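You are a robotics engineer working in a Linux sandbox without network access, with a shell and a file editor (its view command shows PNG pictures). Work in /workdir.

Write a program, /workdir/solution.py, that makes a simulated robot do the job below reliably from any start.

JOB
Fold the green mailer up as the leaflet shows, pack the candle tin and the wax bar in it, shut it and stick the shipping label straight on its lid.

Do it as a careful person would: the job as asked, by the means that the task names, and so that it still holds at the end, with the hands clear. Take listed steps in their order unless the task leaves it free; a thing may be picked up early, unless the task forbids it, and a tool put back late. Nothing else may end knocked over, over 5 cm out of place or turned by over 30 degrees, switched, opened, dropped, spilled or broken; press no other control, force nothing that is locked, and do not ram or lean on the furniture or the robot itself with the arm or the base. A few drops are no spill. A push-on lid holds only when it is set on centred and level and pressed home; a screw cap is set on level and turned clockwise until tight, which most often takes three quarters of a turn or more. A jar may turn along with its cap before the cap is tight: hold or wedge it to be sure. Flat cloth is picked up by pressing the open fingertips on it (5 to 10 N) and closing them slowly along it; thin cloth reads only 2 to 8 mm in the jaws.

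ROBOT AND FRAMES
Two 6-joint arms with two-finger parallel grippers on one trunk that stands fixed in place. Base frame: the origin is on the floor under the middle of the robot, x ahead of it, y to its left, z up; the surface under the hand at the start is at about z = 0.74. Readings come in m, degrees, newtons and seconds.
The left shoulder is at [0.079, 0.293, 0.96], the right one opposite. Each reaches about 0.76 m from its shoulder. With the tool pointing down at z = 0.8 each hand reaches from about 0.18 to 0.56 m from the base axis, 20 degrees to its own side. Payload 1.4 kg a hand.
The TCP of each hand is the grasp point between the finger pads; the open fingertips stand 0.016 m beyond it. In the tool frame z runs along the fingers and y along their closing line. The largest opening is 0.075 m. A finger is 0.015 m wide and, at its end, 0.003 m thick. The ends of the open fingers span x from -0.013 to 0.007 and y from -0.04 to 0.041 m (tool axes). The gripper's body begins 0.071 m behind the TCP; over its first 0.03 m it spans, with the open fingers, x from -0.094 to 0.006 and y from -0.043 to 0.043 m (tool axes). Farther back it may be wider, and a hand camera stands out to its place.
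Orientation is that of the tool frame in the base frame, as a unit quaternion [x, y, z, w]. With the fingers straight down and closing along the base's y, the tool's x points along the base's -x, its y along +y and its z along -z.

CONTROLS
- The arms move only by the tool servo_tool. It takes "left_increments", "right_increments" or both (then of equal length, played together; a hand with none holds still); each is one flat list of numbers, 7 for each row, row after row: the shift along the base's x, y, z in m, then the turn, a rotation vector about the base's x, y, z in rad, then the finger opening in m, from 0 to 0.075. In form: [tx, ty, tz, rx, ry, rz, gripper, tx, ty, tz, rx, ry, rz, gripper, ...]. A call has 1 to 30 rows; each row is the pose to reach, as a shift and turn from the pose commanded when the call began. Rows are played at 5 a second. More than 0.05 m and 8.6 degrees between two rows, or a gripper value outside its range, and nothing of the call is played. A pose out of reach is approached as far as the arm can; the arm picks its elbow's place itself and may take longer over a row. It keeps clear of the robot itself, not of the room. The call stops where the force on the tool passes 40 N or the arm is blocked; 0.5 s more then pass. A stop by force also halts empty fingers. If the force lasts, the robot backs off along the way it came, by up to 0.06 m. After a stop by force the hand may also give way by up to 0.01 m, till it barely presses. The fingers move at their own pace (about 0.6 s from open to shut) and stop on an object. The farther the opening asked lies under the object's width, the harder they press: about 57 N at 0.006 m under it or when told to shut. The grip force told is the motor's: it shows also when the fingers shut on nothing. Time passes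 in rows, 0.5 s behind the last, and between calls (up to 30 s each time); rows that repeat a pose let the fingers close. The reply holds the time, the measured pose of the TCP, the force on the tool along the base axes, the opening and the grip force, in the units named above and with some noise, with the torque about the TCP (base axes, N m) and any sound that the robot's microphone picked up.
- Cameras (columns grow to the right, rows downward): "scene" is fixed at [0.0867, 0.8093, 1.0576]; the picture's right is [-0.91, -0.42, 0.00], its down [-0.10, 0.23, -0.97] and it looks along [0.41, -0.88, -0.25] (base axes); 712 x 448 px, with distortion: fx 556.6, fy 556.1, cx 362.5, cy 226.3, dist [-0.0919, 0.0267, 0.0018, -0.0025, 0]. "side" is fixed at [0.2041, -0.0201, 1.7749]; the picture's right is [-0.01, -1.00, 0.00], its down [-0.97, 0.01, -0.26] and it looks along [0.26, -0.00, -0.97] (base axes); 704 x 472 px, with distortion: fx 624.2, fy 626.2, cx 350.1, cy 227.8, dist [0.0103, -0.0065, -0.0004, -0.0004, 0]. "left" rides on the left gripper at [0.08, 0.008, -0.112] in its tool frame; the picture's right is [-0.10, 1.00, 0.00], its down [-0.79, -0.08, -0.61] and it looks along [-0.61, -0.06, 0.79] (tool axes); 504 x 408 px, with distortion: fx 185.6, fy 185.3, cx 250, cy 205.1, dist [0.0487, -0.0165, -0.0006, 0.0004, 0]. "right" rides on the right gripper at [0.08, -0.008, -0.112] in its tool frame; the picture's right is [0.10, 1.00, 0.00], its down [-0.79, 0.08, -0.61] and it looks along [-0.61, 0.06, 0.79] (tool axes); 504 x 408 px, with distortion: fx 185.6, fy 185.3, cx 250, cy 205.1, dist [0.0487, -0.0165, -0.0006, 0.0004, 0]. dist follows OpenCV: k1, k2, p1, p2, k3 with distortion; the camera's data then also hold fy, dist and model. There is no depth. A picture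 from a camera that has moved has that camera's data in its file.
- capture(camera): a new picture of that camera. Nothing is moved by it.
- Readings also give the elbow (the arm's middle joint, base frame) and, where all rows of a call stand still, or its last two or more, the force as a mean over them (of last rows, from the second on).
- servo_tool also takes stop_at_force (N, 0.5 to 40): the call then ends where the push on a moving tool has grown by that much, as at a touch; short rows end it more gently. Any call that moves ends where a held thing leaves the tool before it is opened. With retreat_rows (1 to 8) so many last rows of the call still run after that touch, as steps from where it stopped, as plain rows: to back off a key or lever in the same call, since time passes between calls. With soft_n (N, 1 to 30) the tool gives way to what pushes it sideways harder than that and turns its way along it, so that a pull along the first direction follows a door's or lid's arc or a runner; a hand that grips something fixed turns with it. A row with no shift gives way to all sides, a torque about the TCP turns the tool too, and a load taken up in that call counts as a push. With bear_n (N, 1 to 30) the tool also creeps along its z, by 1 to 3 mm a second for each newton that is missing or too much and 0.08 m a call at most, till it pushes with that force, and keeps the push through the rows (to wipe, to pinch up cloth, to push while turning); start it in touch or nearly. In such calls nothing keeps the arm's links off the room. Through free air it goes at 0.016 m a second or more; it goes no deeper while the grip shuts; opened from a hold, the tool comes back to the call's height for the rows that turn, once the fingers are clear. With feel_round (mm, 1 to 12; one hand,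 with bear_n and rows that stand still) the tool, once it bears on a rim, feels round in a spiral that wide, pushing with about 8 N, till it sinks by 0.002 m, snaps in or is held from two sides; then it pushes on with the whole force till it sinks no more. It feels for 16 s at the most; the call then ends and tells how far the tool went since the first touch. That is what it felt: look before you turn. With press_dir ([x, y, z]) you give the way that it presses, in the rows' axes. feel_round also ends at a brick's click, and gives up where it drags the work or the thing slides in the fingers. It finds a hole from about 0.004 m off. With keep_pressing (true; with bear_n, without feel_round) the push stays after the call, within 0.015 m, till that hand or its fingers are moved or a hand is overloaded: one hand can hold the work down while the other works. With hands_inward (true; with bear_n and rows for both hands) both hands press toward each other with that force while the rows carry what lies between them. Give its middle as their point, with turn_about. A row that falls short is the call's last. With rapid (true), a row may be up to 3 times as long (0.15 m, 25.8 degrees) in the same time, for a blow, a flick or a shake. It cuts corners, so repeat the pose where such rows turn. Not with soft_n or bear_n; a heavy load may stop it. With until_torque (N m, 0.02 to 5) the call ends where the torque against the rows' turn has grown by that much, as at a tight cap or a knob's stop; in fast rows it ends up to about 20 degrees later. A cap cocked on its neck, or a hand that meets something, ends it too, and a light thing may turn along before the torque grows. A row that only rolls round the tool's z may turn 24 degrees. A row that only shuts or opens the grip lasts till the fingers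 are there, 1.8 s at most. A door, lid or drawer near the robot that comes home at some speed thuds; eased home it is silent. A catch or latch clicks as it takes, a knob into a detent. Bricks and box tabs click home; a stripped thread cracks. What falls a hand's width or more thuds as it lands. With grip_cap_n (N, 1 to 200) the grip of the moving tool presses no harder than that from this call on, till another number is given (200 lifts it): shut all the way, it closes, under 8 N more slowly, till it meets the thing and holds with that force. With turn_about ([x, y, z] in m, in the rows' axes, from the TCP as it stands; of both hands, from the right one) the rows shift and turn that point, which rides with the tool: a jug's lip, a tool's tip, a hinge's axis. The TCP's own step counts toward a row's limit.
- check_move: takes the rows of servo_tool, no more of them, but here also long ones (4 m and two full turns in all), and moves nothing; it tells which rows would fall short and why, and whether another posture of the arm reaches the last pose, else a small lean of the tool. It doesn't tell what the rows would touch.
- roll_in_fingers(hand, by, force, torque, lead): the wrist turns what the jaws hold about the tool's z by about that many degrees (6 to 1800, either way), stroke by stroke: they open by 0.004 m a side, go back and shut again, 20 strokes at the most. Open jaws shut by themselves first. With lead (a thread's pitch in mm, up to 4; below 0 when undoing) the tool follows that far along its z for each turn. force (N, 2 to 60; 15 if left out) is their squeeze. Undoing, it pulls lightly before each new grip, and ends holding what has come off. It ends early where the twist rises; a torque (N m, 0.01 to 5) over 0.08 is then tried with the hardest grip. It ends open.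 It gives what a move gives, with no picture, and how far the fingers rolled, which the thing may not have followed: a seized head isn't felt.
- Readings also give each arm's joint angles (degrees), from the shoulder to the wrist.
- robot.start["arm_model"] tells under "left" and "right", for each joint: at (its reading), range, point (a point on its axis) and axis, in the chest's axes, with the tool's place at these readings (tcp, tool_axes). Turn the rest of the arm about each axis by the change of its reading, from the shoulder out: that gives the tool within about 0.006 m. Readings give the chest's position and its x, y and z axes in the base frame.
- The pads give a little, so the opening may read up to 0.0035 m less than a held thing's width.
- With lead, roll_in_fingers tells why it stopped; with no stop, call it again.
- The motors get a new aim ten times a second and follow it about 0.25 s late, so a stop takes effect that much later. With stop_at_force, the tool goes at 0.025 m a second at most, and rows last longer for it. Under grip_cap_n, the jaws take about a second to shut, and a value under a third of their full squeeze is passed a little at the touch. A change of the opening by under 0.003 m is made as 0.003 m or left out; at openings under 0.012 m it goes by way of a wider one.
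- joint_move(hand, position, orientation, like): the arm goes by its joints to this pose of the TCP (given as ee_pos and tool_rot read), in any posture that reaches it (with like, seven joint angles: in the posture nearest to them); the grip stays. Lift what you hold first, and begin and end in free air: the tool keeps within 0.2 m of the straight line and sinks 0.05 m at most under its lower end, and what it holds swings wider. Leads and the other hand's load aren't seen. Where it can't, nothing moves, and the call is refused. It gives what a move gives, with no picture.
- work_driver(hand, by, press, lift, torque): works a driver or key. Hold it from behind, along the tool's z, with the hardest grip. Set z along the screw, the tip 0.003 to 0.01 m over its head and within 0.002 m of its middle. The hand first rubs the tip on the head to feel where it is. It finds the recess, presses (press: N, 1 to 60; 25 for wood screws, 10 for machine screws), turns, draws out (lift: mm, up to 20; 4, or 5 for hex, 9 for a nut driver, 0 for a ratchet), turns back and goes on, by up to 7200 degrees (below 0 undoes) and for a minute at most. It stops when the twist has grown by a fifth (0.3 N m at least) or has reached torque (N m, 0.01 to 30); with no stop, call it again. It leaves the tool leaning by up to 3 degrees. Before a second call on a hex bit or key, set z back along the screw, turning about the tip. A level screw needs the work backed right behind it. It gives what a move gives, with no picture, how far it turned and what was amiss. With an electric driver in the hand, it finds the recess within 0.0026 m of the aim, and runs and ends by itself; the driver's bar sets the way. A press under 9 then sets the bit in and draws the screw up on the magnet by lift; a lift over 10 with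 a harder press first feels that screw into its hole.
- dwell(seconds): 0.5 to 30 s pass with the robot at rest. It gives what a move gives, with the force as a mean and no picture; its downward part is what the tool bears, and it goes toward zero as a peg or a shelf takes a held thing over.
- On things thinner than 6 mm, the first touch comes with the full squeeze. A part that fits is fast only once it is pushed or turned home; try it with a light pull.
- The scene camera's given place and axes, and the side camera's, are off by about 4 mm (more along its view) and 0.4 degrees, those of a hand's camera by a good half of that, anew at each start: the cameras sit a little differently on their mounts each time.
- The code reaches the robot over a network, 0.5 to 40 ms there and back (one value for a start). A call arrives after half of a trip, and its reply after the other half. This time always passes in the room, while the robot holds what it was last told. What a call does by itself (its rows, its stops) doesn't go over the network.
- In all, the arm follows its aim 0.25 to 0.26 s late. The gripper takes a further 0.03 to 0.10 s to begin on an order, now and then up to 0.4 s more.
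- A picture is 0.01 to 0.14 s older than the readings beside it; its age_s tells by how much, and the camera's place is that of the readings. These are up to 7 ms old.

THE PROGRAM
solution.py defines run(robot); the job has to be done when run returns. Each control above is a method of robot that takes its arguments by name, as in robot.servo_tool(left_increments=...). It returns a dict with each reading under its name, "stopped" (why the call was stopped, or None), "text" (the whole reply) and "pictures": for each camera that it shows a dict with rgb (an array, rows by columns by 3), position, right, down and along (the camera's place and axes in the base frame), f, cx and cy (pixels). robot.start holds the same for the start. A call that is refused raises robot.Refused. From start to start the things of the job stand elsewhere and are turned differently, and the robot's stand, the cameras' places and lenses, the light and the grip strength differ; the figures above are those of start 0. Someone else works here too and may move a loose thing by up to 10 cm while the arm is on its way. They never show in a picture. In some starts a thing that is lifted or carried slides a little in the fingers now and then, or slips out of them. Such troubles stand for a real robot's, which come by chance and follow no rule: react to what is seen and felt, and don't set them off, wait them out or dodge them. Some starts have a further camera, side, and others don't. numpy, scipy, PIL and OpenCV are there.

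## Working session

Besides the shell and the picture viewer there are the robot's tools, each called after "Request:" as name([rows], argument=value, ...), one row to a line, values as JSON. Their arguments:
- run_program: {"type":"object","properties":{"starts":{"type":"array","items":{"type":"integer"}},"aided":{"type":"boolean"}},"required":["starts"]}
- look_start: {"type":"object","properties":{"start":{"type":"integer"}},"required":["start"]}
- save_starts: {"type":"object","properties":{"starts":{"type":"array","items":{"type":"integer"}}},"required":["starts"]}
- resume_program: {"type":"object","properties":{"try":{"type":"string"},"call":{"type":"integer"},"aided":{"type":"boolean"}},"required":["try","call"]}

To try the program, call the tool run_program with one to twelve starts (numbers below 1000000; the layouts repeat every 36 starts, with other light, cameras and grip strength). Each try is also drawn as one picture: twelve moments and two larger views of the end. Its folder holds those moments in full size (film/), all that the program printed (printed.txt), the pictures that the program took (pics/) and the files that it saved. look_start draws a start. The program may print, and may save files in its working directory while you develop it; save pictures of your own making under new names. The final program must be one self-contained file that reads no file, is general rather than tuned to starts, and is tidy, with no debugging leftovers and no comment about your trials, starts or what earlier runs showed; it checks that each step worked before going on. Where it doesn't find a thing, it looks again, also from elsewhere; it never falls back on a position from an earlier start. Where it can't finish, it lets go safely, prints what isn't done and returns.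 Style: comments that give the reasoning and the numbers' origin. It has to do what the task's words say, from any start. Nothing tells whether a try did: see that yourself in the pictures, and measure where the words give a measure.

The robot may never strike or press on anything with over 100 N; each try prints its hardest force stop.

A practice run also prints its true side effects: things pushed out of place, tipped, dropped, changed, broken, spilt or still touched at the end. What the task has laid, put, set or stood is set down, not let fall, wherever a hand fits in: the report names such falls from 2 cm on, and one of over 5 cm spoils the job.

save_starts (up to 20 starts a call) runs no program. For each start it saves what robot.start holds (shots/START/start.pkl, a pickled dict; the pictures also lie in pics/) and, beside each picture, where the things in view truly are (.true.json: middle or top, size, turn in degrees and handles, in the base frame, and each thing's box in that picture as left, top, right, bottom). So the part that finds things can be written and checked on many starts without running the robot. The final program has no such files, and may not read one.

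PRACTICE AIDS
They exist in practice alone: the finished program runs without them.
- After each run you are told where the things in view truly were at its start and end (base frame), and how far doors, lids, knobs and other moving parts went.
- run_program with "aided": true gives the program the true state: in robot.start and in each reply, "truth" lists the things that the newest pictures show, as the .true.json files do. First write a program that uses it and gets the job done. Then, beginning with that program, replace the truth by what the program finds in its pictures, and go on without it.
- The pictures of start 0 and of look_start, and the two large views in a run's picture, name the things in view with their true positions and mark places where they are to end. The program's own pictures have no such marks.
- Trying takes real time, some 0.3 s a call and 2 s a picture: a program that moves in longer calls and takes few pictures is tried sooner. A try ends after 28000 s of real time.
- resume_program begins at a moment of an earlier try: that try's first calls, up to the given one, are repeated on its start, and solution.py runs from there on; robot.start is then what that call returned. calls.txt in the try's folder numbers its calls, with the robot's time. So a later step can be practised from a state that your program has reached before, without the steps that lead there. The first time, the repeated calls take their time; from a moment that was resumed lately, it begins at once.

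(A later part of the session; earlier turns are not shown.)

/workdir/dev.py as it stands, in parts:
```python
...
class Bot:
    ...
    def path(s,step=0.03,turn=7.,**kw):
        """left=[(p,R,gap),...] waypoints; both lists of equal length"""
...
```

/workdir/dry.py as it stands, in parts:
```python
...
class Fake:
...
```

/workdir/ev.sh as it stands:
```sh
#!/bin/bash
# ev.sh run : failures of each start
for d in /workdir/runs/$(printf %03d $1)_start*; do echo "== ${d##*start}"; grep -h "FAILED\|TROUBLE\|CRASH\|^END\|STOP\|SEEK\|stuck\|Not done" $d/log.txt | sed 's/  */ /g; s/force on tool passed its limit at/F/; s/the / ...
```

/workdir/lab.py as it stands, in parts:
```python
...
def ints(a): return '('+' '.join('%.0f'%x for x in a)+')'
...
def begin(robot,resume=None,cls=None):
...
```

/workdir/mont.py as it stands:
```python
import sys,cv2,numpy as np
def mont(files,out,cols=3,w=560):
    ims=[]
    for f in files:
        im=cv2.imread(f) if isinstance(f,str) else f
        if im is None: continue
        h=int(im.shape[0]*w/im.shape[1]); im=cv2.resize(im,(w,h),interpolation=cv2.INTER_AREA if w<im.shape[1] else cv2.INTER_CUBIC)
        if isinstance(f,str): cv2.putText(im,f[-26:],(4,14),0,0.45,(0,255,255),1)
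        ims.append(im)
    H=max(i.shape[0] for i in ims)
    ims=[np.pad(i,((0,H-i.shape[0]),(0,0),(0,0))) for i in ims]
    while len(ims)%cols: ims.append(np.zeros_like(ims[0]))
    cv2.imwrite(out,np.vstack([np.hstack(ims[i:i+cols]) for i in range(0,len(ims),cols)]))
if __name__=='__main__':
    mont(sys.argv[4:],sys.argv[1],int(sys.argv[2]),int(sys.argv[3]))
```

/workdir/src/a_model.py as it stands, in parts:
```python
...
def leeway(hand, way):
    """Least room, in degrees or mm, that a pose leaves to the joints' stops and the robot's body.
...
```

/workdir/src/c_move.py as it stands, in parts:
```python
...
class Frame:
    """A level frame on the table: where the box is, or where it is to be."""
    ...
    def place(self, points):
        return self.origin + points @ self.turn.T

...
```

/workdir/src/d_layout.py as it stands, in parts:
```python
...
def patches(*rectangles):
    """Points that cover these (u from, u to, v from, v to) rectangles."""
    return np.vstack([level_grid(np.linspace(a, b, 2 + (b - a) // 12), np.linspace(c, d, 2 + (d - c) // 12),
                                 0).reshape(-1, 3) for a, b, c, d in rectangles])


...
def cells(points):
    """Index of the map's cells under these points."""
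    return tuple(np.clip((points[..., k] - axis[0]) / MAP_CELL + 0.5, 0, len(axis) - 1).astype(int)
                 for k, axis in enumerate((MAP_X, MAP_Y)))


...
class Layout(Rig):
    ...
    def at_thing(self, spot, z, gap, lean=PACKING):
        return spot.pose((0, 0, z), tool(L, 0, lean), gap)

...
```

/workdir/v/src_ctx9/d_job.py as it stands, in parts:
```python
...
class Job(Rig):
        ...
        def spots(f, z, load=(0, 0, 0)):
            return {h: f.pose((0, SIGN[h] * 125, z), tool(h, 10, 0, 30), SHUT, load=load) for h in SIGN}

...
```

```bash
cd /workdir; ./ev.sh 100 | uniq -c | sed 's/^ *1 //'; grep -h " flap " runs/100_start*/log.txt | tr -s ' ' | tr '\n' ';'
```

```text
== 11
 STOP 350 sweep:254 (right hand): held thing left tool; commanded 
 STOP 353 sweep:254 (right hand): held thing left tool; commanded 
 FAILED 388 right tab did not click ('latch', 294)
 FAILED 468 right tab did not click ('latch', 294)
 SEEK 548 (0 0 0 0 0 -4)
 stuck 884 0.9 (0 1 0)
END 893 lab(-3 -21 64 1) lid=92 tuck=88 F=89 B=91 Lwing=94 Rwing=92
== 12
 STOP 140 take_front:138 (right hand): held thing left tool; commanded 
 STOP 342 sweep:254 (right hand): held thing left tool; commanded 
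 STOP 403 pick:15 (left hand): held thing left tool; commanded p
 FAILED 403 arm was stopped (stopped in row 3 (left hand): held thing left tool; comma ('pick', 15)
 FAILED 460 fingers missed wax bar ('require', 29)
 FAILED 473 wax bar is out of reach ('require', 29)
 FAILED 482 wax bar is out of reach ('require', 29)
 FAILED 491 wax bar is out of reach ('require', 29)
 FAILED 500 wax bar is out of reach ('require', 29)
TROUBLE wax bar is out of reach
== 13
 STOP 486 sweep:254 (right hand): held thing left tool; commanded 
 SEEK 525 (0 0 0 0 0 -4)
 stuck 866 0.91 (0 2 0)
END 879 lab(-1 -18 64 0) lid=92 tuck=88 F=89 B=91 Lwing=93 Rwing=91
== 15
 STOP 197 sweep:254 (left hand): held thing left tool; commanded p
 STOP 294 sweep:254 (right hand): held thing left tool; commanded 
 SEEK 331 (0 0 0 0 0 -6)
 SEEK 518 (-10 5 0 0 0 -9)
 stuck 662 0.89 (-1 2 0)
END 675 lab(-3 -18 64 1) lid=92 tuck=88 F=89 B=91 Lwing=89 Rwing=93
== 16
 STOP 353 sweep:254 (right hand): held thing left tool; commanded 
 SEEK 404 (0 0 0 0 0 -4)
 stuck 742 0.88 (1 0 2)
END 751 lab(2 -21 64 2) lid=92 tuck=88 F=89 B=91 Lwing=92 Rwing=92
== 17
 STOP 400 sweep:254 (right hand): held thing left tool; commanded 
 stuck 775 0.89 (-1 1 0)
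END 784 lab(-2 -18 64 2) lid=92 tuck=88 F=89 B=91 Lwing=93 Rwing=94
== 18
 STOP 372 sweep:254 (left hand): held thing left tool; commanded p
 STOP 465 sweep:254 (right hand): held thing left tool; commanded 
 FAILED 524 fingers missed candle tin ('require', 29)
 stuck 858 0.88 (-1 2 0)
END 867 lab(-2 -17 64 1) lid=92 tuck=88 F=89 B=91 Lwing=90 Rwing=92
== 19
 FAILED 138 fingers missed ear ('require', 29)
 FAILED 179 fingers missed ear ('require', 29)
 FAILED 220 fingers missed ear ('require', 29)
 FAILED 260 fingers missed ear ('require', 29)
 FAILED 300 fingers missed ear ('require', 29)
 FAILED 341 fingers missed ear ('require', 29)
TROUBLE fingers missed ear
== 24
 STOP 64 prise_ear:84 (left hand): F 40 
 FAILED 64 arm was stopped (stopped in row 2 (left hand): force on tool passed its limit ('prise_ear', 84
 STOP 97 prise_ear:78 (left hand): F 41
 FAILED 97 arm was stopped (stopped in row 12 (left hand): force on tool passed its limit ('prise_ear', 7
 STOP 132 prise_ear:78 (left hand): F 43
 FAILED 132 arm was stopped (stopped in row 11 (left hand): force on tool passed its limit ('prise_ear', 
 STOP 167 prise_ear:78 (left hand): F 42
 FAILED 167 arm was stopped (stopped in row 11 (left hand): force on tool passed its limit ('prise_ear', 
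 STOP 202 prise_ear:78 (left hand): F 43
 FAILED 202 arm was stopped (stopped in row 12 (left hand): force on tool passed its limit ('prise_ear', 
 STOP 235 prise_ear:78 (left hand): F 43
 FAILED 235 arm was stopped (stopped in row 12 (left hand): force on tool passed its limit ('prise_ear', 
TROUBLE arm was stopped (stopped in row 12 (left hand): force on tool passed its limit at 43 N (readings 
== 27
 STOP 312 sweep:254 (right hand): held thing left tool; commanded 
 stuck 686 0.89 (1 0 0)
END 695 lab(0 -21 64 0) lid=92 tuck=88 F=89 B=91 Lwing=93 Rwing=90
== 5
 STOP 196 sweep:254 (left hand): held thing left tool; commanded p
 STOP 306 sweep:254 (right hand): held thing left tool; commanded 
 SEEK 347 (-15 5 0 0 0 0)
 FAILED 412 fingers missed wax bar ('require', 29)
 SEEK 461 (10 0 1 -0 -0 -3)
 SEEK 570 (20 0 -0 0 -1 14)
 stuck 723 0.91 (2 0 2)
END 732 lab(-0 -20 64 1) lid=92 tuck=88 F=89 B=91 Lwing=92 Rwing=89
== 9
 STOP 22 take_up:238 d): held thing left tool; commanded pose is no
 FAILED 22 wax bar slipped ('require', 29)
 STOP 373 take_front:138 (right hand): held thing left tool; commanded 
 STOP 572 sweep:254 (right hand): held thing left tool; commanded 
 FAILED 791 left hand found nothing to press on ('pin', 62)
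 SEEK 816 (20 -5 0 0 1 3)
 STOP 871 press_lid:130 (right hand): held thing left tool; commanded 
 SEEK 884 (-10 -5 -1 0 -0 -6)
 FAILED 985 left hand found nothing to press on ('dab', 68)
 FAILED 1011 left hand found nothing to press on ('dab', 68)
 FAILED 1037 left hand found nothing to press on ('dab', 68)
 FAILED 1063 left hand found nothing to press on ('dab', 68)
TROUBLE left hand found nothing to press on
 flap (43 96) [42.1, 98.0]; flap (45 96) [45.9, 94.6]; flap (47 90) [47.4, 89.1]; flap (42 101) [44.2, 99.4]; flap (47 88) [50.1, 86.1]; flap (46 94) [48.1, 92.9]; flap (45 92) [45.3, 92.5]; flap (42 96) [43.5, 96.2]; flap (24 104) [24.2, 56.7];
```

```bash
cd /workdir; cat lg.sh lr.sh; grep -h "^plan" runs/100_start{19,24,12,9}/log.txt; ./lg.sh 100 19 122 140 | cut -c1-170; echo; ./lg.sh 100 24 44 64 | cut -c1-170
```

```text
#!/bin/bash
# lg.sh run start [from to [hand]] : events (no range) or trace of calls from..to
f=$(ls -d /workdir/runs/$(printf %03d $1)_start$2*/log.txt | tail -1)
if [ -z "$3" ]; then grep -v '^t \|fit_blank\|^MARK' $f; else awk -v a=$3 -v b=$4 '($2+0>=a && $2+0<=b && $1!="MARK")' $f | grep -v fit_blank; fi | sed 's/  */ /g; s/-0\([ )]\)/0\1/g; s/ | *$//; s/force on tool passed its limit at/F/; s/^t //' | cut -c1-${CUT:-150}
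#!/bin/bash
# lr.sh run start from to : trace without the idle hand
CUT=400 /workdir/lg.sh $@ | sed -E 's/ [lr]\([^)]*\)~\([^)]*\)F\([^)]*\)g[0-9]+//; s/out of reach, approached as far as the arm can//' | cut -c1-${W:-110}
plan edge 200 fl(340 -40 5)4/23 ba(340 -50 5)6/13 le(380 -10 -10)20/16 ea(370 0)20/33 ri(375 30)24/24 st(360 30)86/19 sh(445 -20)88/5
plan edge 244 fl(385 160 5)23/40 ba(360 70)29/12 le(355 110 -10)16/5 ea(360 100 -25)8/3 ri(375 70 -15)20/5 st(340 80 -25)16/16 sh(445 20)22/5
plan edge 336 fl(435 70 5)54/33 ba(390 20)99/7 le(395 20)40/36 ea(395 20 -10)16/47 ri(395 20)36/24 st(390 40)24/4 sh(445 10)99/7
plan edge 348 tu(440 0)20/24 fl(445 0 5)32/27 ba(400 0)73/1 le(410 0)60/29 ea(405 0 -5)24/46 ri(410 0)68/24 st(410 0 -5)20/8 sh(445 0)99/9
122 prise_ear:90 l(-1 16 3)~(6 -6 7)F(2 6 27)g1 R(-72 -118 22)~(1 2 -1)F(-1 0 2)g30 | Rfe=22
123 prise_ear:91 l(-1 16 3)~(6 -5 6)F(2 8 29)g1 R(-68 -134 33)~(-3 0 2)F(2 1 -2)g30
 see 124 prise_ear:93 214 err(1 -5 1 0 0 0) 
 EXTRA 125 start_front:106 {'right hand out of reach, approached as far as the arm can': "row 6 (row 6: the arm would meet the robot's body; short by 
125 start_front:106 l(-1 16 3)~(6 -5 6)F(1 6 28)g1 R(-77 -140 18)~(0 0 -4)F(-1 0 2)g24
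 EXTRA 127 start_front:106 {'right hand out of reach, approached as far as the arm can': "row 1 (row 1: the arm would meet the robot's body; short by 
127 start_front:106 l(-1 16 3)~(6 -5 6)F(2 6 27)g1 R(-77 -140 18)~(0 0 -4)F(0 0 1)g24
 EXTRA 128 start_front:106 {'right hand out of reach, approached as far as the arm can': "row 1 (row 1: the arm would meet the robot's body; short by 
128 start_front:106 l(-1 16 3)~(6 -5 6)F(2 5 28)g1 R(-77 -140 18)~(0 0 -8)F(-1 0 0)g24
 EXTRA 129 start_front:106 {'right hand out of reach, approached as far as the arm can': "row 1 (row 1: the arm would meet the robot's body; short by 
129 start_front:106 l(-1 16 3)~(6 -5 6)F(2 6 28)g1 R(-77 -140 18)~(-1 0 -11)F(0 0 0)g24
 EXTRA 130 start_front:107 {'right hand out of reach, approached as far as the arm can': "row 1 (row 1: the arm would meet the robot's body; short by 
130 start_front:107 l(-1 16 3)~(6 -5 6)F(2 6 27)g1 R(-77 -140 18)~(-3 37 -2)F(0 1 0)g24
 EXTRA 132 start_front:107 {'right hand out of reach, approached as far as the arm can': "row 1 (row 1: the arm would meet the robot's body; short by 
132 start_front:107 l(-1 16 3)~(6 -5 6)F(1 6 27)g1 R(-77 -140 18)~(-3 37 -2)F(0 1 1)g24
 EXTRA 134 start_front:107 {'right hand out of reach, approached as far as the arm can': "row 1 (row 1: the arm would meet the robot's body; short by 
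134 start_front:107 l(-1 16 3)~(6 -5 6)F(2 6 27)g1 R(-77 -140 18)~(-3 37 -2)F(0 0 0)g24
 EXTRA 136 start_front:108 {'right hand out of reach, approached as far as the arm can': "row 1 (row 1: the arm would meet the robot's body; short by 
136 start_front:108 l(-1 16 3)~(6 -5 6)F(2 6 27)g1 R(-77 -140 18)~(-2 31 -6)F(0 0 -1)g15
138 start_front:109 l(-1 16 3)~(6 -5 6)F(2 6 27)g1 R(-77 -140 18)~(-2 31 -6)F(-1 0 0)g0
 FAILED 138 the fingers missed the ear ('require', 29)
139 stand_off:164 L(-2 12 8)~(4 4 -4)F(-1 2 7)g17
140 stand_off:164 L(3 33 36)~(-2 6 0)F(3 -3 -2)g18

 see 45 hold_floor:64 920 err(-2 -1 0 0 0 0) 
46 hold_floor:66 L(-3 24 10)~(1 -3 -2)F(0 1 2)g4
47 hold_floor:66 L(-2 23 8)~(1 -2 -1)F(-1 0 3)g4
48 hold_floor:67 L(-2 23 7)~(1 -1 -2)F(1 1 5)g4
49 hold_floor:67 L(-2 23 7)~(1 -1 -3)F(-1 2 8)g4
50 hold_floor:67 L(-2 22 8)~(1 -2 2)F(1 4 20)g3
51 prise_ear:72 l(-2 22 8)~(1 -2 2)F(1 4 20)g3 R(-76 -128 25)~(1 2 -2)F(0 0 2)g30
 see 52 prise_ear:73 214 err(-3 0 1 0 0 1) 
53 prise_ear:75 l(-2 22 8)~(1 -2 2)F(0 3 19)g3 R(-77 -123 7)~(3 3 -2)F(-2 -3 1)g30
54 prise_ear:75 l(-2 22 8)~(1 -2 2)F(0 3 20)g3 R(-73 -120 6)~(2 1 -2)F(-2 -1 1)g30
55 prise_ear:75 l(-2 22 8)~(1 -2 2)F(1 2 19)g3 R(-71 -120 6)~(0 -1 -2)F(-2 -4 2)g30
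56 prise_ear:76 l(-2 22 8)~(1 -2 2)F(1 2 20)g3 R(-72 -120 6)~(0 -1 -2)F(-3 -1 2)g30
57 prise_ear:76 l(-2 22 8)~(1 -2 2)F(1 3 20)g3 R(-72 -120 6)~(0 -1 -3)F(-2 -1 0)g30
58 prise_ear:76 l(-2 22 8)~(1 -2 2)F(1 3 20)g3 R(-72 -120 4)~(1 0 -3)F(-2 -3 2)g30
59 prise_ear:76 l(-2 22 8)~(1 -2 2)F(1 3 19)g3 R(-72 -121 4)~(0 0 -3)F(-4 -3 3)g30
60 prise_ear:76 l(-2 22 8)~(1 -2 2)F(1 2 19)g3 R(-72 -121 4)~(0 0 -4)F(-4 -4 6)g30
61 prise_ear:76 l(-2 22 8)~(1 -2 2)F(1 2 20)g3 R(-72 -121 3)~(0 0 -5)F(-3 -5 7)g30
62 prise_ear:76 l(-2 22 8)~(1 -2 2)F(2 3 19)g3 R(-72 -121 4)~(0 1 0)F(4 2 11)g30
63 prise_ear:78 L(-5 20 5)~(5 -13 3)F(1 18 30)g4 r(-74 -118 4)~(0 1 0)F(2 1 9)g30
 STOP 64 prise_ear:84 (left hand): F 40 
64 prise_ear:84 l(-2 21 8)~(2 -14 0)F(2 6 12)g4 R(-75 -130 2)~(0 0 -1)F(0 0 2)g30
 FAILED 64 the arm was stopped (stopped in row 2 (left hand): the force on the tool passed its limit ('prise_ear', 84)
```

```bash
cd /workdir; for s in 5 9 11 12 13 15 16 17 18 27; do echo "$s $(grep -h '^plan' runs/100_start$s/log.txt | grep -o 'fl([^)]*)') $(grep -h 'prise_ear:\(78\|84\|85\)' runs/100_start$s/log.txt | sed -E 's/.*prise_ear:[0-9]+ [lL]\([^)]*\)~\([^)]*\)(F\([^)]*\))g[0-9]+ [rR]\([^)]*\)~\([^)]*\)(F\([^)]*\))g[0-9]+ \|(.*)/L\1R\2\3/; s/F//g' | tr '\n' ' ')"; done | cut -c1-230; ./lg.sh 100 24 94 97 | cut -c1-120;  ./lg.sh 100 12 396 404 | cut -c1-140; ./lg.sh 100 12 447 473 | grep -v "stand_off\|lift_clear"| cut -c1-130; ./lg.sh 100 5 404 412; ./lg.sh 100 18 517 524
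```

```text
5 fl(345 90 5) L(-1 18 32)R(-1 -1 11) (351 89 -0 0 10) L(-0 18 32)R(4 -11 0)  L(-1 18 31)R(4 -8 2) Rfe=30 
9 fl(445 0 5) L(2 16 30)R(3 -1 12) (443 -5 -0 0 0) L(3 18 31)R(-3 -15 6)  L(3 16 31)R(1 -11 -0) Rfe=25 
11 fl(385 -40 5) L(1 18 30)R(2 2 7) (379 -45 -0 0 2) L(3 17 31)R(1 -13 2)  L(3 17 30)R(1 -10 2) Rfe=36 
12 fl(435 70 5) L(0 15 30)R(3 1 12) (439 72 -0 0 8) L(1 15 30)R(-1 -16 5)  L(2 14 30)R(1 -10 2) Rfe=24 
13 fl(440 50 5) L(2 16 28)R(1 0 9) (440 50 -0 0 1) L(3 16 29)R(-5 -15 1)  L(2 16 29)R(1 -9 2) Rfe=29 
15 fl(385 -10 5) L(0 18 31)R(4 1 9) (376 -11 -0 0 8) L(1 18 31)R(4 -13 4)  L(1 18 31)R(1 -10 1) Rfe=32 
16 fl(440 -40 5) L(-1 16 28)R(-1 -1 8) (444 -47 -0 0 9) L(1 16 29)R(1 -14 8)  L(0 15 28)R(3 -11 3) Rfe=27 
17 fl(365 -40 5) L(2 15 30)R(3 1 9) (364 -53 -0 0 9) L(2 15 29)R(-0 -14 5)  L(2 15 29)R(2 -9 1) Rfe=34 
18 fl(440 -10 5) L(4 16 30)R(2 -1 11) (442 -18 -0 0 1) L(4 16 30)R(6 -11 6)  L(3 16 30)R(2 -9 1) Rfe=28 
27 fl(435 110 5) L(3 17 30)R(3 1 10)  L(2 17 31)R(1 -14 4)  L(2 17 30)R(-1 -12 2) Rfe=27 
94 prise_ear:76 l(-3 23 6)~(4 -2 4)F(2 6 25)g3 R(-75 -123 4)~(2 1 -2)F(0 -1 5)g30
95 prise_ear:76 l(-3 23 6)~(4 -2 4)F(3 6 26)g3 R(-75 -123 4)~(2 1 -3)F(-1 0 8)g30
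96 prise_ear:76 l(-3 23 6)~(4 -2 4)F(2 5 27)g3 R(-75 -123 4)~(0 1 1)F(-1 -2 10)g30
 STOP 97 prise_ear:78 (left hand): F 41
97 prise_ear:78 L(-1 23 7)~(3 -13 1)F(1 6 18)g3 r(-75 -118 5)~(0 0 0)F(-1 -2 4)g30 | (378 159 0 0 3)
 FAILED 97 the arm was stopped (stopped in row 12 (left hand): the force on the tool passed its limit ('prise_ear', 78)
396 take_up:234 L(40 375 40)~(3 -1 2)F(-4 -2 2)g72
397 take_up:234 L(40 375 27)~(3 -2 1)F(0 0 2)g72
398 take_up:234 L(39 374 11)~(3 -2 2)F(1 1 2)g72
399 take_up:234 L(41 374 11)~(2 -2 1)F(-3 -1 1)g72
400 take_up:235 L(41 373 10)~(1 -1 1)F(-4 -2 3)g53
401 take_up:238 L(43 374 20)~(0 -2 3)F(3 0 -4)g53
402 take_up:238 L(41 373 39)~(0 -1 3)F(1 1 -4)g53
 STOP 403 pick:15 (left hand): held thing left tool; commanded p
403 pick:15 L(41 375 110)~(0 -3 2)F(-1 -1 -2)g37
 FAILED 403 the arm was stopped (stopped in row 3 (left hand): the held thing left the tool; the comma ('pick', 15)
404 lift_clear:59 L(41 375 110)~(0 0 0)F(0 1 0)g53
 see 447 lies_inside:39 418 err(-6 -1 0 0 0 0) 
448 lies_inside:38 L(-23 2 114)~(2 -2 1)F(-2 2 0)g60
 see 451 lies_inside:39 421 err(-6 0 0 0 0 0) 
452 pick:9 L(-63 201 130)~(-3 -1 0)F(3 -1 0)g60
453 find_below:215 L(147 415 72)~(4 -1 -2)F(0 0 3)g72
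 saw 454 wax 0.50 (592 426 0) err(-6 0 1)
455 take_up:234 L(131 412 41)~(8 1 3)F(3 1 0)g72
456 take_up:234 L(139 414 44)~(3 0 -2)F(-2 -1 1)g72
457 take_up:234 L(137 413 24)~(3 0 0)F(-3 -2 2)g72
458 take_up:234 L(138 412 13)~(1 1 -2)F(-1 0 2)g72
459 take_up:234 L(137 412 10)~(1 1 -1)F(0 0 2)g72
460 take_up:235 L(138 413 11)~(0 0 -2)F(0 0 2)g0
 FAILED 460 the fingers missed the wax bar ('require', 29)
465 lies_inside:38 L(-25 1 112)~(4 -1 2)F(-3 4 0)g60
 see 468 lies_inside:39 426 err(-6 0 0 0 0 0) 
469 pick:9 L(-63 200 130)~(-4 0 -1)F(3 -2 0)g60
470 find_below:215 L(132 413 71)~(4 0 -1)F(0 0 2)g75
 saw 471 wax 0.00 (571 429 -18) err(64 -11 -16)
 saw 473 wax 0.91 (500 437 0) err(-7 -3 2)
 FAILED 473 the wax bar is out of reach ('require', 29)
404 pick:9 L(-61 203 129)~(-1 0 1)F(-1 0 -2)g61
405 find_below:215 L(48 308 69)~(4 -1 1)F(0 -1 2)g73
 saw 406 wax 0.64 (511 385 -30) err(-3 7 0)
407 take_up:234 L(47 312 44)~(6 1 2)F(0 0 2)g73
408 take_up:234 L(51 314 40)~(3 -1 1)F(-3 -2 2)g73
409 take_up:234 L(50 314 26)~(3 -1 0)F(0 -1 1)g73
410 take_up:234 L(49 312 11)~(3 0 0)F(0 -1 2)g73
411 take_up:234 L(51 315 9)~(2 -1 1)F(-3 -2 2)g73
412 take_up:235 L(50 313 9)~(2 0 2)F(0 1 -1)g0
 FAILED 412 the fingers missed the wax bar ('require', 29)
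517 find_below:215 L(2 281 69)~(5 -3 2)F(0 0 2)g74
 saw 518 can 0.33 (452 299 0) err(-8 5 0)
519 take_up:234 L(1 291 44)~(6 -3 3)F(-1 -1 2)g74
520 take_up:234 L(7 289 41)~(2 -2 1)F(-2 -1 2)g74
521 take_up:234 L(4 290 24)~(4 -2 2)F(0 -1 2)g74
522 take_up:234 L(3 289 11)~(4 -1 2)F(0 0 2)g74
523 take_up:234 L(5 290 10)~(3 -1 1)F(0 0 2)g74
524 take_up:235 L(7 290 10)~(2 -1 1)F(0 0 -1)g0
 FAILED 524 the fingers missed the candle tin ('require', 29)
```

```bash
cd /workdir; grep "saw\|MARK" runs/100_start12/log.txt | head -40 | grep -v "fold\|latch\|roll" | tr -s ' ' | tr '\n' ';'; cat > /tmp/t.py <<'E'
import sys; sys.path.insert(0,'/workdir')
import lab,dry,glob
from lab import *
lab.DRY=True
m=int(sorted(glob.glob('/workdir/runs/100_start12/mark*.pkl'))[-1][-7:-4])
r=begin(dry.Fake(12),(100,12,m)); spot=Frame(500,437,0)
r.spots[WAX]=spot; print(ints(r.spots[TIN].origin), r.clear[cells(spot.origin)])
for yaw in(-32,0,32):
  for lean in(20,33,45):
    f=Frame(500,437,yaw); low=r.at_thing(f,9,75,lean); camera, jaws = low.place + low.turn @ CAMERA, f.place(patches((-6, 12, -42, 42)))
    print(yaw,lean,ints([leeway(L,low),leeway(L,r.at_thing(f,100,75,lean)),r.clear[cells(jaws)].min(),r.clear[cells(camera)]+25]))
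E
python3 /tmp/t.py; python3 mont.py v/a.png 2 600 runs/100_start12/ov/map.jpg $(ls runs/100_start12/pics/*side* | grep png | tail -1)
```

```text
 saw 10 can 1.91 (501 383 0) err(-5 -3 0); saw 10 wax 3.29 (638 377 -55) err(-5 -2 -1); saw 10 lab 3.54 (578 -314 11) err(0 -1 1); saw 12 wax 0.63 (646 377 -54) err(3 -2 0); saw 28 wax 0.51 (607 427 0) err(9 1 1);MARK 28 lay_out:350;MARK 87 job:6;MARK 122 prise_ear:95;MARK 136 take_front:130;MARK 149 raise_front:160;MARK 174 raise_back:208;MARK 271 change_hands:333;MARK 387 set_down:372; saw 394 can 0.30 (499 387 0) err(-7 1 0); saw 414 can 0.30 (503 385 0) err(-8 0 0);MARK 447 pack_one:52; saw 454 wax 0.50 (592 426 0) err(-6 0 1); saw 471 wax 0.00 (571 429 -18) err(64 -11 -16); saw 473 wax 0.91 (500 437 0) err(-7 -3 2);(503 385 740) 80.0
-32 20 (47 37 40 68)
-32 33 (61 54 40 79)
-32 45 (50 50 40 86)
0 20 (54 44 36 130)
0 33 (77 70 36 144)
0 45 (65 73 36 149)
32 20 (55 45 36 178)
32 33 (79 71 36 195)
32 45 (64 75 36 202)
```

View /workdir/v/a.png

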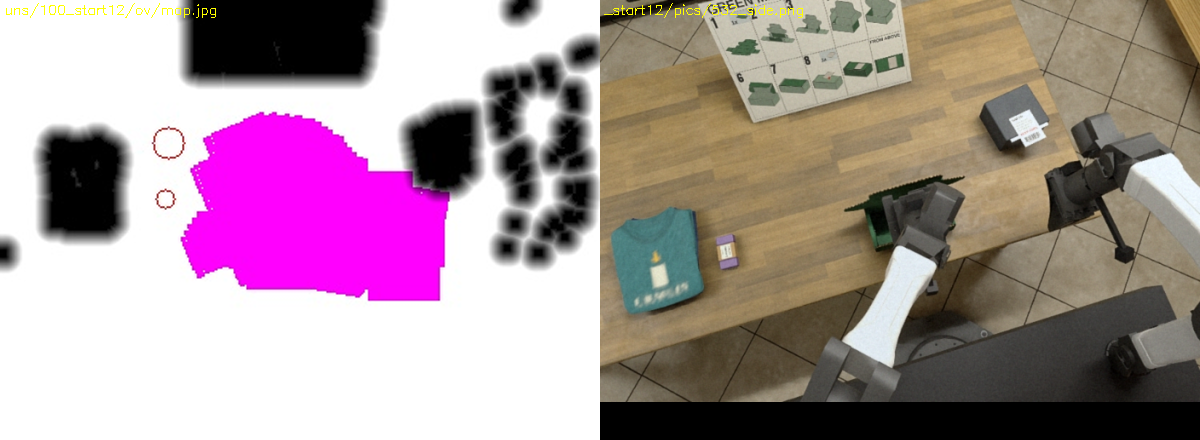

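```bash
cd /workdir; W=125 ./lr.sh 100 9 744 886 | grep -v "pin:62\|crease_wing:\|see_lid:1" | awk 'NR%1==0' | sed -E 's/~\([^)]*\)//g' | head -90
```

```text
744 hold_tuck:44 R(56 -15 170)F(1 1 0)g2
762 pin:54 L(-11 121 80)F(0 -1 2)g11
 chose 765 Lwing 92>110/92 Rwing 92>98/92
 see 765 pin:58 223 lid=-7/19 tuck=3/-2 Lwing=110/92 Ltop=78/88 Lin=98/91 Rwing=98/92 err(6 1 -15 0 -1 0) 
766 pin:61 L(-23 110 72)F(6 0 -2)g11
767 pin:61 L(-17 103 69)F(4 1 -2)g11
768 pin:61 L(-15 100 66)F(-2 2 1)g11
769 pin:61 L(-15 99 65)F(-1 4 3)g11 | (446 -9 14 16 -5)
770 pin:61 L(-15 99 64)F(-1 6 3)g11 | wax(11 36)
 FAILED 791 the left hand found nothing to press on ('pin', 62)
 chose 802 lid -7>23/23 tuck 3>3/-2
803 hold_tuck:39 R(-24 -14 219)F(2 2 0)g38
 see 806 hold_tuck:40 410 tuck=4/-2 Lwing=106/92 Ltop=78/88 Lin=98/91 err(1 3 0 0 -1 -1) 
807 hold_tuck:41 R(-4 -12 219)F(-2 -1 0)g38
808 hold_tuck:41 R(3 -12 194)F(-3 -3 -1)g38
809 hold_tuck:41 R(8 -13 169)F(-3 -2 -1)g38
810 hold_tuck:41 R(8 -11 170)F(-4 -3 -1)g38
811 hold_tuck:42 R(-1 -11 168)F(-2 -1 0)g2 | tuck=2 (450 -13 0 1 -5) can(15 -26)
812 hold_tuck:44 R(31 -10 176)F(-7 -1 1)g2 | tuck=-8 lid=18 (467 -15 4 6 -6)
813 pin:54 L(-50 118 77)F(0 0 2)g12
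 SEEK 816 (20 -5 0 0 1 3)
 chose 816 Lwing 106>106/92 Rwing 96>96/92
 see 816 pin:58 320 lid=9/17 tuck=-0/-9 Lwing=101/92 Ltop=77/88 Lin=98/91 err(2 3 -3 0 1 0) 
817 pin:61 L(-15 111 74)F(-4 1 0)g12
818 pin:61 L(-22 105 71)F(0 0 2)g12
819 pin:61 L(-22 99 67)F(-1 0 1)g12
820 pin:61 L(-21 96 65)F(-5 3 3)g12 | tuck=-9
821 pin:61 L(-21 96 64)F(-4 6 4)g12 | (466 -15 2 3 -6)
830 crease_tuck:71 R(65 -10 143)F(-3 -2 2)g2 | tuck=111 lid=-26 B=87
831 crease_tuck:71 R(-12 -10 154)F(1 1 3)g2 | tuck=49 lid=20 B=90
832 crease_tuck:72 R(-12 -10 154)F(1 -1 0)g36 | lid=11
833 crease_tuck:72 R(-47 -31 171)F(2 1 -2)g36 | tuck=51 lid=4
834 crease_lid:87 R(36 34 207)F(-7 -3 -2)g3
835 crease_lid:88 R(40 29 170)F(0 0 2)g3
836 crease_lid:88 R(50 34 154)F(-1 -5 8)g3 | lid=-3
837 crease_lid:88 R(30 36 130)F(5 2 0)g3 | lid=18
838 crease_lid:88 R(20 35 130)F(6 3 0)g3 | lid=23
839 crease_lid:88 R(11 35 128)F(6 1 0)g3 | lid=28
840 crease_lid:88 R(0 35 120)F(7 0 0)g3 | lid=38
841 crease_lid:88 R(-12 35 109)F(5 1 1)g3 | lid=52
842 crease_lid:88 R(-20 34 96)F(2 0 2)g3 | lid=64
843 crease_lid:88 R(-24 35 82)F(1 -1 4)g3 | lid=76
844 crease_lid:90 R(9 35 128)F(-5 -2 0)g3 | lid=38
845 lead_tuck:115 R(-44 30 144)F(0 0 2)g64
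 chose 848 lid 55>43/38
 see 848 lead_tuck:116 368 Lwing=101/92 Ltop=77/88 Lin=98/91 err(-2 2 1 0 0 -1) 
849 lead_tuck:120 R(-19 32 162)F(-6 -3 0)g64 | tuck=56 lid=25
850 lead_tuck:120 R(-20 30 156)F(-1 1 2)g64
851 lead_tuck:120 R(-23 27 146)F(0 -1 1)g64 | lid=28
852 lead_tuck:120 R(-21 27 140)F(-3 -2 0)g64
853 lead_tuck:120 R(-19 27 132)F(0 0 3)g64 | tuck=58
854 lead_tuck:120 R(-17 28 125)F(-2 0 2)g64 | tuck=64
855 lead_tuck:120 R(-12 30 119)F(-1 0 2)g64 | tuck=61 lid=26
856 lead_tuck:120 R(-5 30 115)F(-6 -3 -1)g64 | tuck=57 lid=24
 see 859 lead_tuck:123 273 tuck=104/57? Lwing=101/92 Ltop=77/88 Lin=98/91 err(-2 3 1 0 0 -1) 
860 lead_tuck:126 R(-2 29 114)F(1 1 2)g64 | tuck=55
861 lead_tuck:126 R(-2 30 111)F(-6 -3 0)g64
862 lead_tuck:126 R(6 33 114)F(-6 -2 0)g64 | tuck=54 lid=20
863 lead_tuck:126 R(-2 29 104)F(0 -1 1)g64 | lid=24
864 lead_tuck:126 R(-4 28 97)F(-1 0 2)g64 | lid=26
865 lead_tuck:126 R(-5 31 88)F(-1 0 2)g64 | lid=28
866 press_lid:130 R(-16 33 90)F(8 2 -1)g64 | lid=36 tuck=38 (462 -20 0 0 -8)
867 press_lid:130 R(-29 34 94)F(7 0 0)g64 | tuck=24 lid=44 (455 -22 0 0 -12)
868 press_lid:130 R(-35 35 90)F(7 0 0)g64 | tuck=8 lid=53
869 press_lid:130 R(-39 34 85)F(4 0 4)g64 | tuck=-2 lid=59
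870 press_lid:130 R(-42 34 78)F(2 0 5)g64 | tuck=-15 lid=67
 STOP 871 press_lid:130 (right hand): held thing left tool; commanded 
871 press_lid:130 R(-43 35 74)F(-2 -2 4)g64 | tuck=-25 lid=74
872 press_lid:130 L(-37 94 64)F(3 4 21)g13
873 press_lid:130 R(-45 34 71)F(2 -2 6)g64 | tuck=-27 lid=75
874 press_lid:130 R(-46 33 66)F(1 0 6)g64 | tuck=-35 lid=80
875 press_lid:132 R(-47 33 64)F(2 1 7)g64 | tuck=-37 lid=82
876 press_lid:132 R(-44 35 60)F(-4 -2 18)g64 | tuck=-44 lid=89
877 close_once:163 R(-45 32 62)F(-1 0 1)g64 | tuck=-40 lid=86
878 close_once:163 R(-51 7 108)F(3 3 -1)g64 | tuck=-6 lid=51
879 close_once:164 L(-29 99 60)F(1 1 0)g12
880 close_once:164 L(-25 145 87)F(1 0 -2)g12
 SEEK 884 (-10 -5 -1 0 0 -6)
 chose 884 lid 91>91/52 tuck 90>90/-6
 see 884 close_once:167 486 lid=94/52? tuck=90/-6? Ltop=77/88 Lin=98/91 err(-1 3 1 0 0 0) 
885 label:111 R(-40 -135 168)F(-3 -1 0)g61 | lid=48
886 take_label:36 R(168 -214 153)F(-4 0 -1)g61
```

```bash
cd /workdir; sed -n 254,293p src/b_see.py; W=125 ./lr.sh 100 9 740 762 | sed -E 's/~\([^)]*\)//g' | cut -c1-100; python3 mont.py v/a.png 4 400 runs/100_start9/ov/884_*.jpg; grep -h "crease_lid:90" runs/100_start*/log.txt | sed 's/.*|//' | tr '\n' ';'; for s in 5 11 13 15 16 17 18 27; do grep -h "crease_lid:88" runs/100_start$s/log.txt | tail -1 | sed -E 's/.*R\(([^)]*)\).*\|/\1/'; done | tr '\n' ';'
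```

```text
    def misfit(self, pics):
        """A function that tells the area, in mm squared, where the pictures and a changed box disagree."""
        views = []
        for pic in pics:
            size = np.linalg.norm(self["box"][:3] - pic.eye) / pic.focal[0]
            stride = max(1, round(3.5 / size))
            card, bare = pic.card[::stride, ::stride], pic.bare[::stride, ::stride]
            rays = pic.rays(stride * np.argwhere(card | bare)[:, ::-1])
            near = np.linalg.norm(np.cross(unit(rays), self["box"][:3] - pic.eye), axis=1) < 270
            views.append((pic.eye, rays[near], card[card | bare][near], (stride * size) ** 2))

        def area(names, values):
            x = self.x.copy()
            x[[self.at[name] for name in names]] = values
            poses = self.poses(x)
            return sum(np.sum(meets_card(eye, rays, poses) != card) * cell for eye, rays, card, cell in views)

        return area

    def choose(self, pics, names):
        """Take for each of these creases the angle that explains the pictures best.

        Where they show little, the expected angle wins: a degree off it costs 6 mm squared.
        """
        area = self.misfit(pics)
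        for name in names:
            angles = self[name] + np.arange(-120, 121, 6)
            angles = angles[(angles > -45) & (angles < (180 if "ear" in name or "wing" in name else 125))]
            self.expect(name, min(angles, key=lambda a: area([name], a) + 6 * abs(a - self[name])), 4)

    def seek(self, pics):
        """Follow the box if the pictures show it well away from where it should be."""
        area, names = self.misfit(pics), ("x", "y", "yaw")
        best = start = vec(*(self[name] for name in names))
        moves = np.vstack([level_grid((-1, 0, 1), (-1, 0, 1), 0).reshape(-1, 3), 0.3 * Z, -0.3 * Z])
        for step in (80, 40, 40, 20, 20, 10, 10, 10, 5):
            best = min(best + step * moves, key=lambda pose: area(names, pose))
        if np.linalg.norm((best - start) * vec(1, 1, 3)) > 12 and area(names, best) < 0.8 * area(names, start):
            self.expect("box", (*best[:2], TABLE, 0, 0, best[2]), (8, 8, 0.5, 0.5, 0.5, 3))

740 hold_tuck:41 R(48 -12 207)F(-6 -4 7)g40 | tuck=7 lid=24 (460 -3 12 14 -5) can(13 -25) wax(8 36)
741 hold_tuck:41 R(34 -13 173)F(-6 -3 -2)g40 | tuck=1 lid=41 Ltop=88 (468 -2 22 29 -7) can(22 -25) w
742 hold_tuck:41 R(36 -16 167)F(7 3 1)g40 | lid=22 B=90 (463 -1 6 6 -7) can(19 -26) wax(8 35)
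743 hold_tuck:42 R(54 -14 170)F(-7 -3 -4)g2 | tuck=-3 lid=14 (447 0 10 11 -6)
744 hold_tuck:44 R(56 -15 170)F(1 1 0)g2
745 crease_wing:16 L(87 168 113)F(-7 0 -1)g20 | Lin=91
746 crease_wing:17 L(94 120 116)F(-9 -1 0)g20
747 crease_wing:17 L(90 120 110)F(8 0 0)g20
748 crease_wing:18 L(71 120 116)F(6 1 0)g20 | Lwing=3
749 crease_wing:18 L(74 117 116)F(8 -1 -1)g30 | Lwing=8 (440 -2 10 13 -5)
750 crease_wing:18 L(73 112 116)F(5 2 -2)g45 | Lwing=23
751 crease_wing:18 L(63 97 114)F(7 3 -1)g48 | Lwing=61
752 crease_wing:18 L(54 84 114)F(7 2 -1)g43 | Lwing=97 lid=17 (437 -7 14 16 -6)
753 crease_wing:18 L(55 75 116)F(-2 2 0)g33 | tuck=-2 Lwing=118 lid=19
754 crease_wing:18 L(56 69 118)F(-7 2 0)g20 | Lwing=143 (443 -9 16 18 -7)
755 crease_wing:18 L(60 67 118)F(4 2 2)g8 | Lwing=168
756 crease_wing:20 L(59 67 118)F(5 2 3)g5 | Lwing=172
757 crease_wing:21 L(59 72 117)F(-7 0 -1)g32 | Lwing=136
758 crease_wing:21 L(56 84 115)F(-4 -1 1)g44 | Lwing=103
759 crease_wing:21 L(53 100 118)F(-5 -1 1)g50 | Lwing=92
760 crease_wing:21 L(60 115 116)F(-6 0 0)g50
761 crease_wing:22 L(64 152 130)F(-7 -1 0)g50
762 pin:54 L(-11 121 80)F(0 -1 2)g11
 lid=40; lid=40; lid=39; lid=40; lid=40; lid=40; lid=40; lid=41; lid=38;-35 36 83 lid=81;-25 33 82 lid=80;-28 27 81 lid=80;-22 31 83 lid=78;-20 32 84 lid=79;-25 32 81 lid=80;-26 35 83 lid=79;-23 33 83 lid=79;
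```

View /workdir/v/a.png

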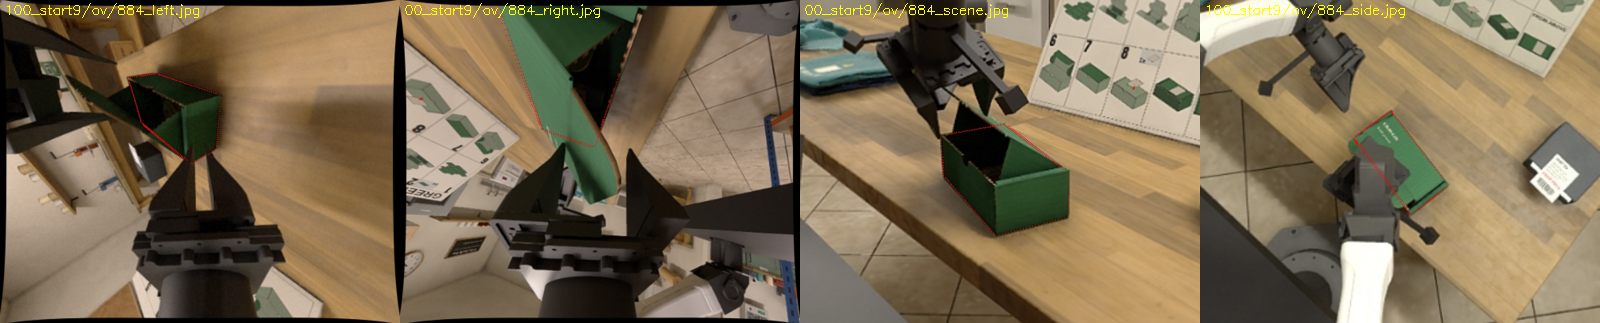

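```bash
cd /workdir; W=150 ./lr.sh 100 9 728 740 | sed -E 's/~\([^)]*\)//g'; echo; for s in 5 15; do echo == $s; a=$(grep "MARK.*pack_one" runs/100_start$s/log.txt | tail -1 | cut -d' ' -f2); W=170 ./lr.sh 100 $s $a $((a+68)) | sed -E 's/~\([^)]*\)//g' | grep "see\|SEEK\|| .*([0-9]\{3\} " ; done
```

```text
728 crease_wing:21 R(37 -72 113)F(5 1 -1)g44 | Rwing=109
729 crease_wing:21 R(38 -86 115)F(6 1 -2)g50 | Rwing=93
730 crease_wing:21 R(41 -101 118)F(-5 0 0)g50
731 crease_wing:22 R(46 -140 126)F(-3 1 -1)g50
732 crease_wings:140 L(39 20 173)F(4 -2 1)g26 | lid=7
733 crease_wings:140 L(40 39 201)F(7 -3 1)g26
734 crease_wings:141 L(33 179 216)F(6 0 1)g20
735 hold_tuck:39 R(39 -10 241)F(-4 -2 -2)g40
 see 738 hold_tuck:40 425 err(1 3 0 0 -1 -1) 
739 hold_tuck:41 R(51 -14 226)F(-6 -4 -2)g40
740 hold_tuck:41 R(48 -12 207)F(-6 -4 7)g40 | tuck=7 lid=24 (460 -3 12 14 -5) can(13 -25) wax(8 36)

== 5
 SEEK 461 (10 0 1 0 0 -3)
 see 461 lies_inside:39 450 err(-2 2 1 0 0 0) 
 see 467 hold_tuck:40 469 err(-2 2 1 0 1 0) 
473 hold_tuck:44 L(36 18 176)F(-3 0 3)g2 | tuck=-2 lid=4 (447 75 0 0 -9)
477 crease_wing:18 R(50 -110 111)F(5 0 -2)g21 | tuck=-4 Rwing=8 (444 77 0 0 -10)
478 crease_wing:18 R(52 -109 112)F(6 0 -3)g30 | Rwing=13 (439 78 0 0 -12)
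 see 497 hold_tuck:40 438 err(-3 2 1 0 1 0) 
515 crease_wing:18 L(42 102 114)F(5 2 -2)g48 | Lwing=56 (437 79 0 0 -9)
== 15
 see 420 lies_inside:39 428 err(0 -1 0 0 0 0) 
 see 426 hold_tuck:40 482 err(0 -1 0 0 0 0) 
432 hold_tuck:44 L(37 13 175)F(-3 0 2)g2 | lid=4 (470 10 0 0 0)
436 crease_wing:18 R(50 -116 116)F(6 0 -1)g20 | Rwing=9 (466 12 0 0 -1)
437 crease_wing:18 R(50 -115 116)F(7 -1 -1)g30 | tuck=-5 Rwing=18 (463 13 0 0 -3)
 see 456 hold_tuck:40 514 err(-1 -2 0 0 0 -1) 
461 hold_tuck:42 R(41 -20 173)F(2 2 0)g2 | tuck=-4 (461 16 4 0 -2) can(12 -29)
462 hold_tuck:44 R(43 -20 171)F(6 4 6)g2 | (458 15 0 0 -2)
467 crease_wing:18 L(62 112 119)F(-2 -1 -2)g30 | Lwing=6 (455 14 0 0 -1)
470 crease_wing:18 L(40 77 113)F(6 2 -1)g42 | Lwing=102 tuck=-1 (452 10 2 2 -2)
472 crease_wing:18 L(44 60 119)F(-7 1 -1)g20 | Lwing=152 (458 9 2 3 -2)
473 crease_wing:18 L(41 59 119)F(1 2 1)g10 | Lwing=165 (463 9 0 1 -2)
 see 483 pin:58 525 err(-1 -1 -1 0 0 -1) 
```

```bash
cd /workdir; for s in 5 11 13 15 16 17 18 27; do echo "$s $(grep -h ' flap ' runs/100_start$s/log.txt | tr -s ' ') $(grep -h "lead_tuck:126\|press_lid:13[02]\|close_once:16[34]" runs/100_start$s/log.txt | sed -E 's/.*\|//; s/(can|wax)\([^)]*\)//g; s/[LR](wing|top|in)=[0-9]+//g; s/tuck=/t/; s/lid=/l/' | tr -s ' ' | tr '\n' ',' | sed 's/ ,/,/g; s/, /,/g')"; done | cut -c1-260;  grep -h "Ltop=\|Rtop=" runs/100_start13/log.txt | grep "^t" | tail -3 | cut -c1-150; W=135 ./lr.sh 100 11 344 392 | sed -E 's/~\([^)]*\)//g' | grep -v "follow\|MARK" | head -48
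```

```text
5  flap (42 96) [43.5, 96.2]  t104 l43,t112 l40,t115,l43,l50,l56,t106 l62,,,l69 B=90,t103 l72,t100 l77,t97 l82,t95 l84,,t93 l86,t91 l89,,t88 l92,,,,,,,
11  flap (43 96) [42.1, 98.0]  t105,t107 l40,t113,l42,t114 l48,l56,t106 l59,F=89,l62,t104 l70,t101 l76 B=91,t98 l80,t94 l86,t92 l88,,t90 l90,t88 l92,,,,,,,,
13  flap (45 96) [45.9, 94.6]  t100,t105,t112 l44,l48 t115,l54,l60,t106 l63,,F=90,l68,t102 l74 B=90,t98 l80,t95 l84,,t92 l87,,t89 l90,,,,,,,,
15  flap (47 90) [47.4, 89.1]  t98,t102,t110 l45,l50 t112,l55,l60,t106,,B=90,l66,t102 l74,t98 l80,t94 l85,,t92 l88,,t89 l90,,,,,,,,
16  flap (42 101) [44.2, 99.4]  t106,t108,t115,l46 t118,l52,l57 t120,t106 l59,,F=89,l64,t102 l74,t99 l79,t95 l84 B=91,,t93 l87,t91 l89,,t88 l92,,,,,,,
17  flap (47 88) [50.1, 86.1]  t97,t100,t105,l53 t110,l59,l64 t112,t105,,F=90,l70,t102 l74,t99 l79,t94 l85,,t92 l88,t90 l90,,t88 l92,B=91,,,,,,
18  flap (46 94) [48.1, 92.9]  t98,t104,t112,l52 t114,l56,l60,t105 l63,,F=90,l67,t102 l74,t98 l80,t95 l84,,t93 l87,,t90 l90,t88 l92,,B=91,,,,,
27  flap (45 92) [45.3, 92.5]  t99,t103,t110 l43,t113 l46,l53,l58 t114,t106 l62,,F=90,l69,t101 l75,t98 l80 B=91,t94 l86,,t92 l87,t90 l89,,t88 l92,,,,,,
t 496 latch:289 l(-47 51 44)~(-1 2 1)F(0 -0 9)g2 R(-7 -92 22)~(-0 1 -5)F(0 -1 22)g9 | Rin=105 Rtop=76
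t 497 latch:289 l(-47 51 44)~(-1 2 1)F(0 -1 10)g2 R(-8 -92 21)~(1 1 -6)F(1 -2 26)g9 | Rin=100 Rtop=80
t 697 pin:62 L(-27 84 63)~(3 0 6)F(1 4 22)g12 r(41 -16 174)~(-1 0 2)F(-0 0 2)g2 | Ltop=94 Lin=85
344 sweep:254 R(-8 -77 75)F(-4 0 2)g62 | Rtop=60 Rout=88 Rbe=88
345 sweep:254 R(-8 -77 59)F(-4 -2 2)g60 | Rtop=87 Rin=12 Rout=84 Rbe=85
346 sweep:254 R(-9 -76 47)F(-4 -3 5)g53 | Rtop=72 Rin=48 Rout=82 (381 -33 0 0 0)
347 sweep:254 R(-8 -74 36)F(-4 -2 2)g50 | Rtop=82 Rout=87 Rbe=87
348 sweep:254 R(-7 -74 26)F(-3 -2 2)g42 | Rin=52 Rout=88 Rtop=92
349 sweep:254 R(-7 -77 17)F(-4 -2 2)g33 | Rin=57 Rtop=98 Rbe=89
 STOP 350 sweep:254 (right hand): held thing left tool; commanded 
350 sweep:254 R(-7 -82 17)F(-2 0 1)g23 | Rin=76 Rtop=89
351 sweep:254 L(-48 54 41)F(0 2 17)g3
352 sweep:254 R(-7 -82 17)F(-3 -1 6)g23
 STOP 353 sweep:254 (right hand): held thing left tool; commanded 
353 sweep:254 R(-7 -86 18)F(-1 0 0)g18 | Rin=100 Rtop=73
354 sweep:254 L(-48 53 41)F(0 3 17)g2
355 sweep:254 R(-7 -86 18)F(5 2 -2)g18 | Rin=97 Rtop=75
356 latch:285 R(-8 -88 22)F(2 2 -4)g11 | Rin=108 Rtop=70
357 latch:285 R(-9 -88 26)F(0 1 -3)g14 | (382 -36 0 1 0)
358 latch:285 R(-9 -88 26)F(1 0 0)g9 | Rin=112 Rout=90
359 latch:289 R(-9 -88 24)F(-2 -2 5)g9
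360 latch:289 R(-8 -88 23)F(-4 -2 8)g9
361 latch:289 R(-9 -87 23)F(3 0 15)g9
362 latch:289 R(-9 -87 22)F(4 0 19)g9
363 latch:289 R(-9 -87 22)F(3 0 21)g9
364 latch:289 R(-11 -88 21)F(2 -1 24)g9
365 latch:289 R(-11 -89 20)F(-1 -1 28)g9
366 latch:290 R(-10 -87 10)F(0 0 -1)g18 | Rin=105
367 latch:285 R(-9 -87 24)F(2 -1 -5)g9 | Rin=112 Rtop=68
368 latch:285 R(-9 -85 27)F(4 2 -2)g14 | Rin=107
369 latch:285 R(-9 -87 29)F(1 0 -2)g9 | Rin=110 Rtop=70
370 latch:289 R(-9 -87 27)F(-1 -1 5)g9
371 latch:289 R(-9 -87 26)F(2 -1 11)g9
372 latch:289 R(-9 -87 26)F(5 0 18)g9
373 latch:289 R(-11 -87 24)F(4 0 22)g9
374 latch:289 R(-10 -87 24)F(0 -1 25)g9
375 latch:289 R(-12 -88 23)F(0 -1 28)g9
376 latch:289 R(-13 -89 21)F(3 0 29)g9 | Rin=108 Rtop=72
377 latch:290 R(-11 -88 11)F(-1 -2 -2)g18 | Rin=106
378 latch:285 R(-7 -86 24)F(0 -2 0)g9
379 latch:285 R(-8 -86 26)F(3 2 -1)g14
380 latch:285 R(-8 -86 27)F(6 0 0)g9
381 latch:289 R(-7 -87 26)F(0 -2 8)g9
382 latch:289 R(-7 -87 25)F(0 -2 12)g9
383 latch:289 R(-8 -87 25)F(1 -2 17)g9
384 latch:289 R(-8 -87 24)F(1 0 21)g9
385 latch:289 R(-9 -87 23)F(2 -1 26)g9
386 latch:289 R(-10 -88 22)F(3 -1 29)g9 | Rtop=74
387 latch:289 R(-11 -89 20)F(4 -2 31)g9
388 latch:290 R(-10 -86 9)F(-2 0 -1)g18 | Rin=104
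 FAILED 388 the right tab did not click ('latch', 294)
```

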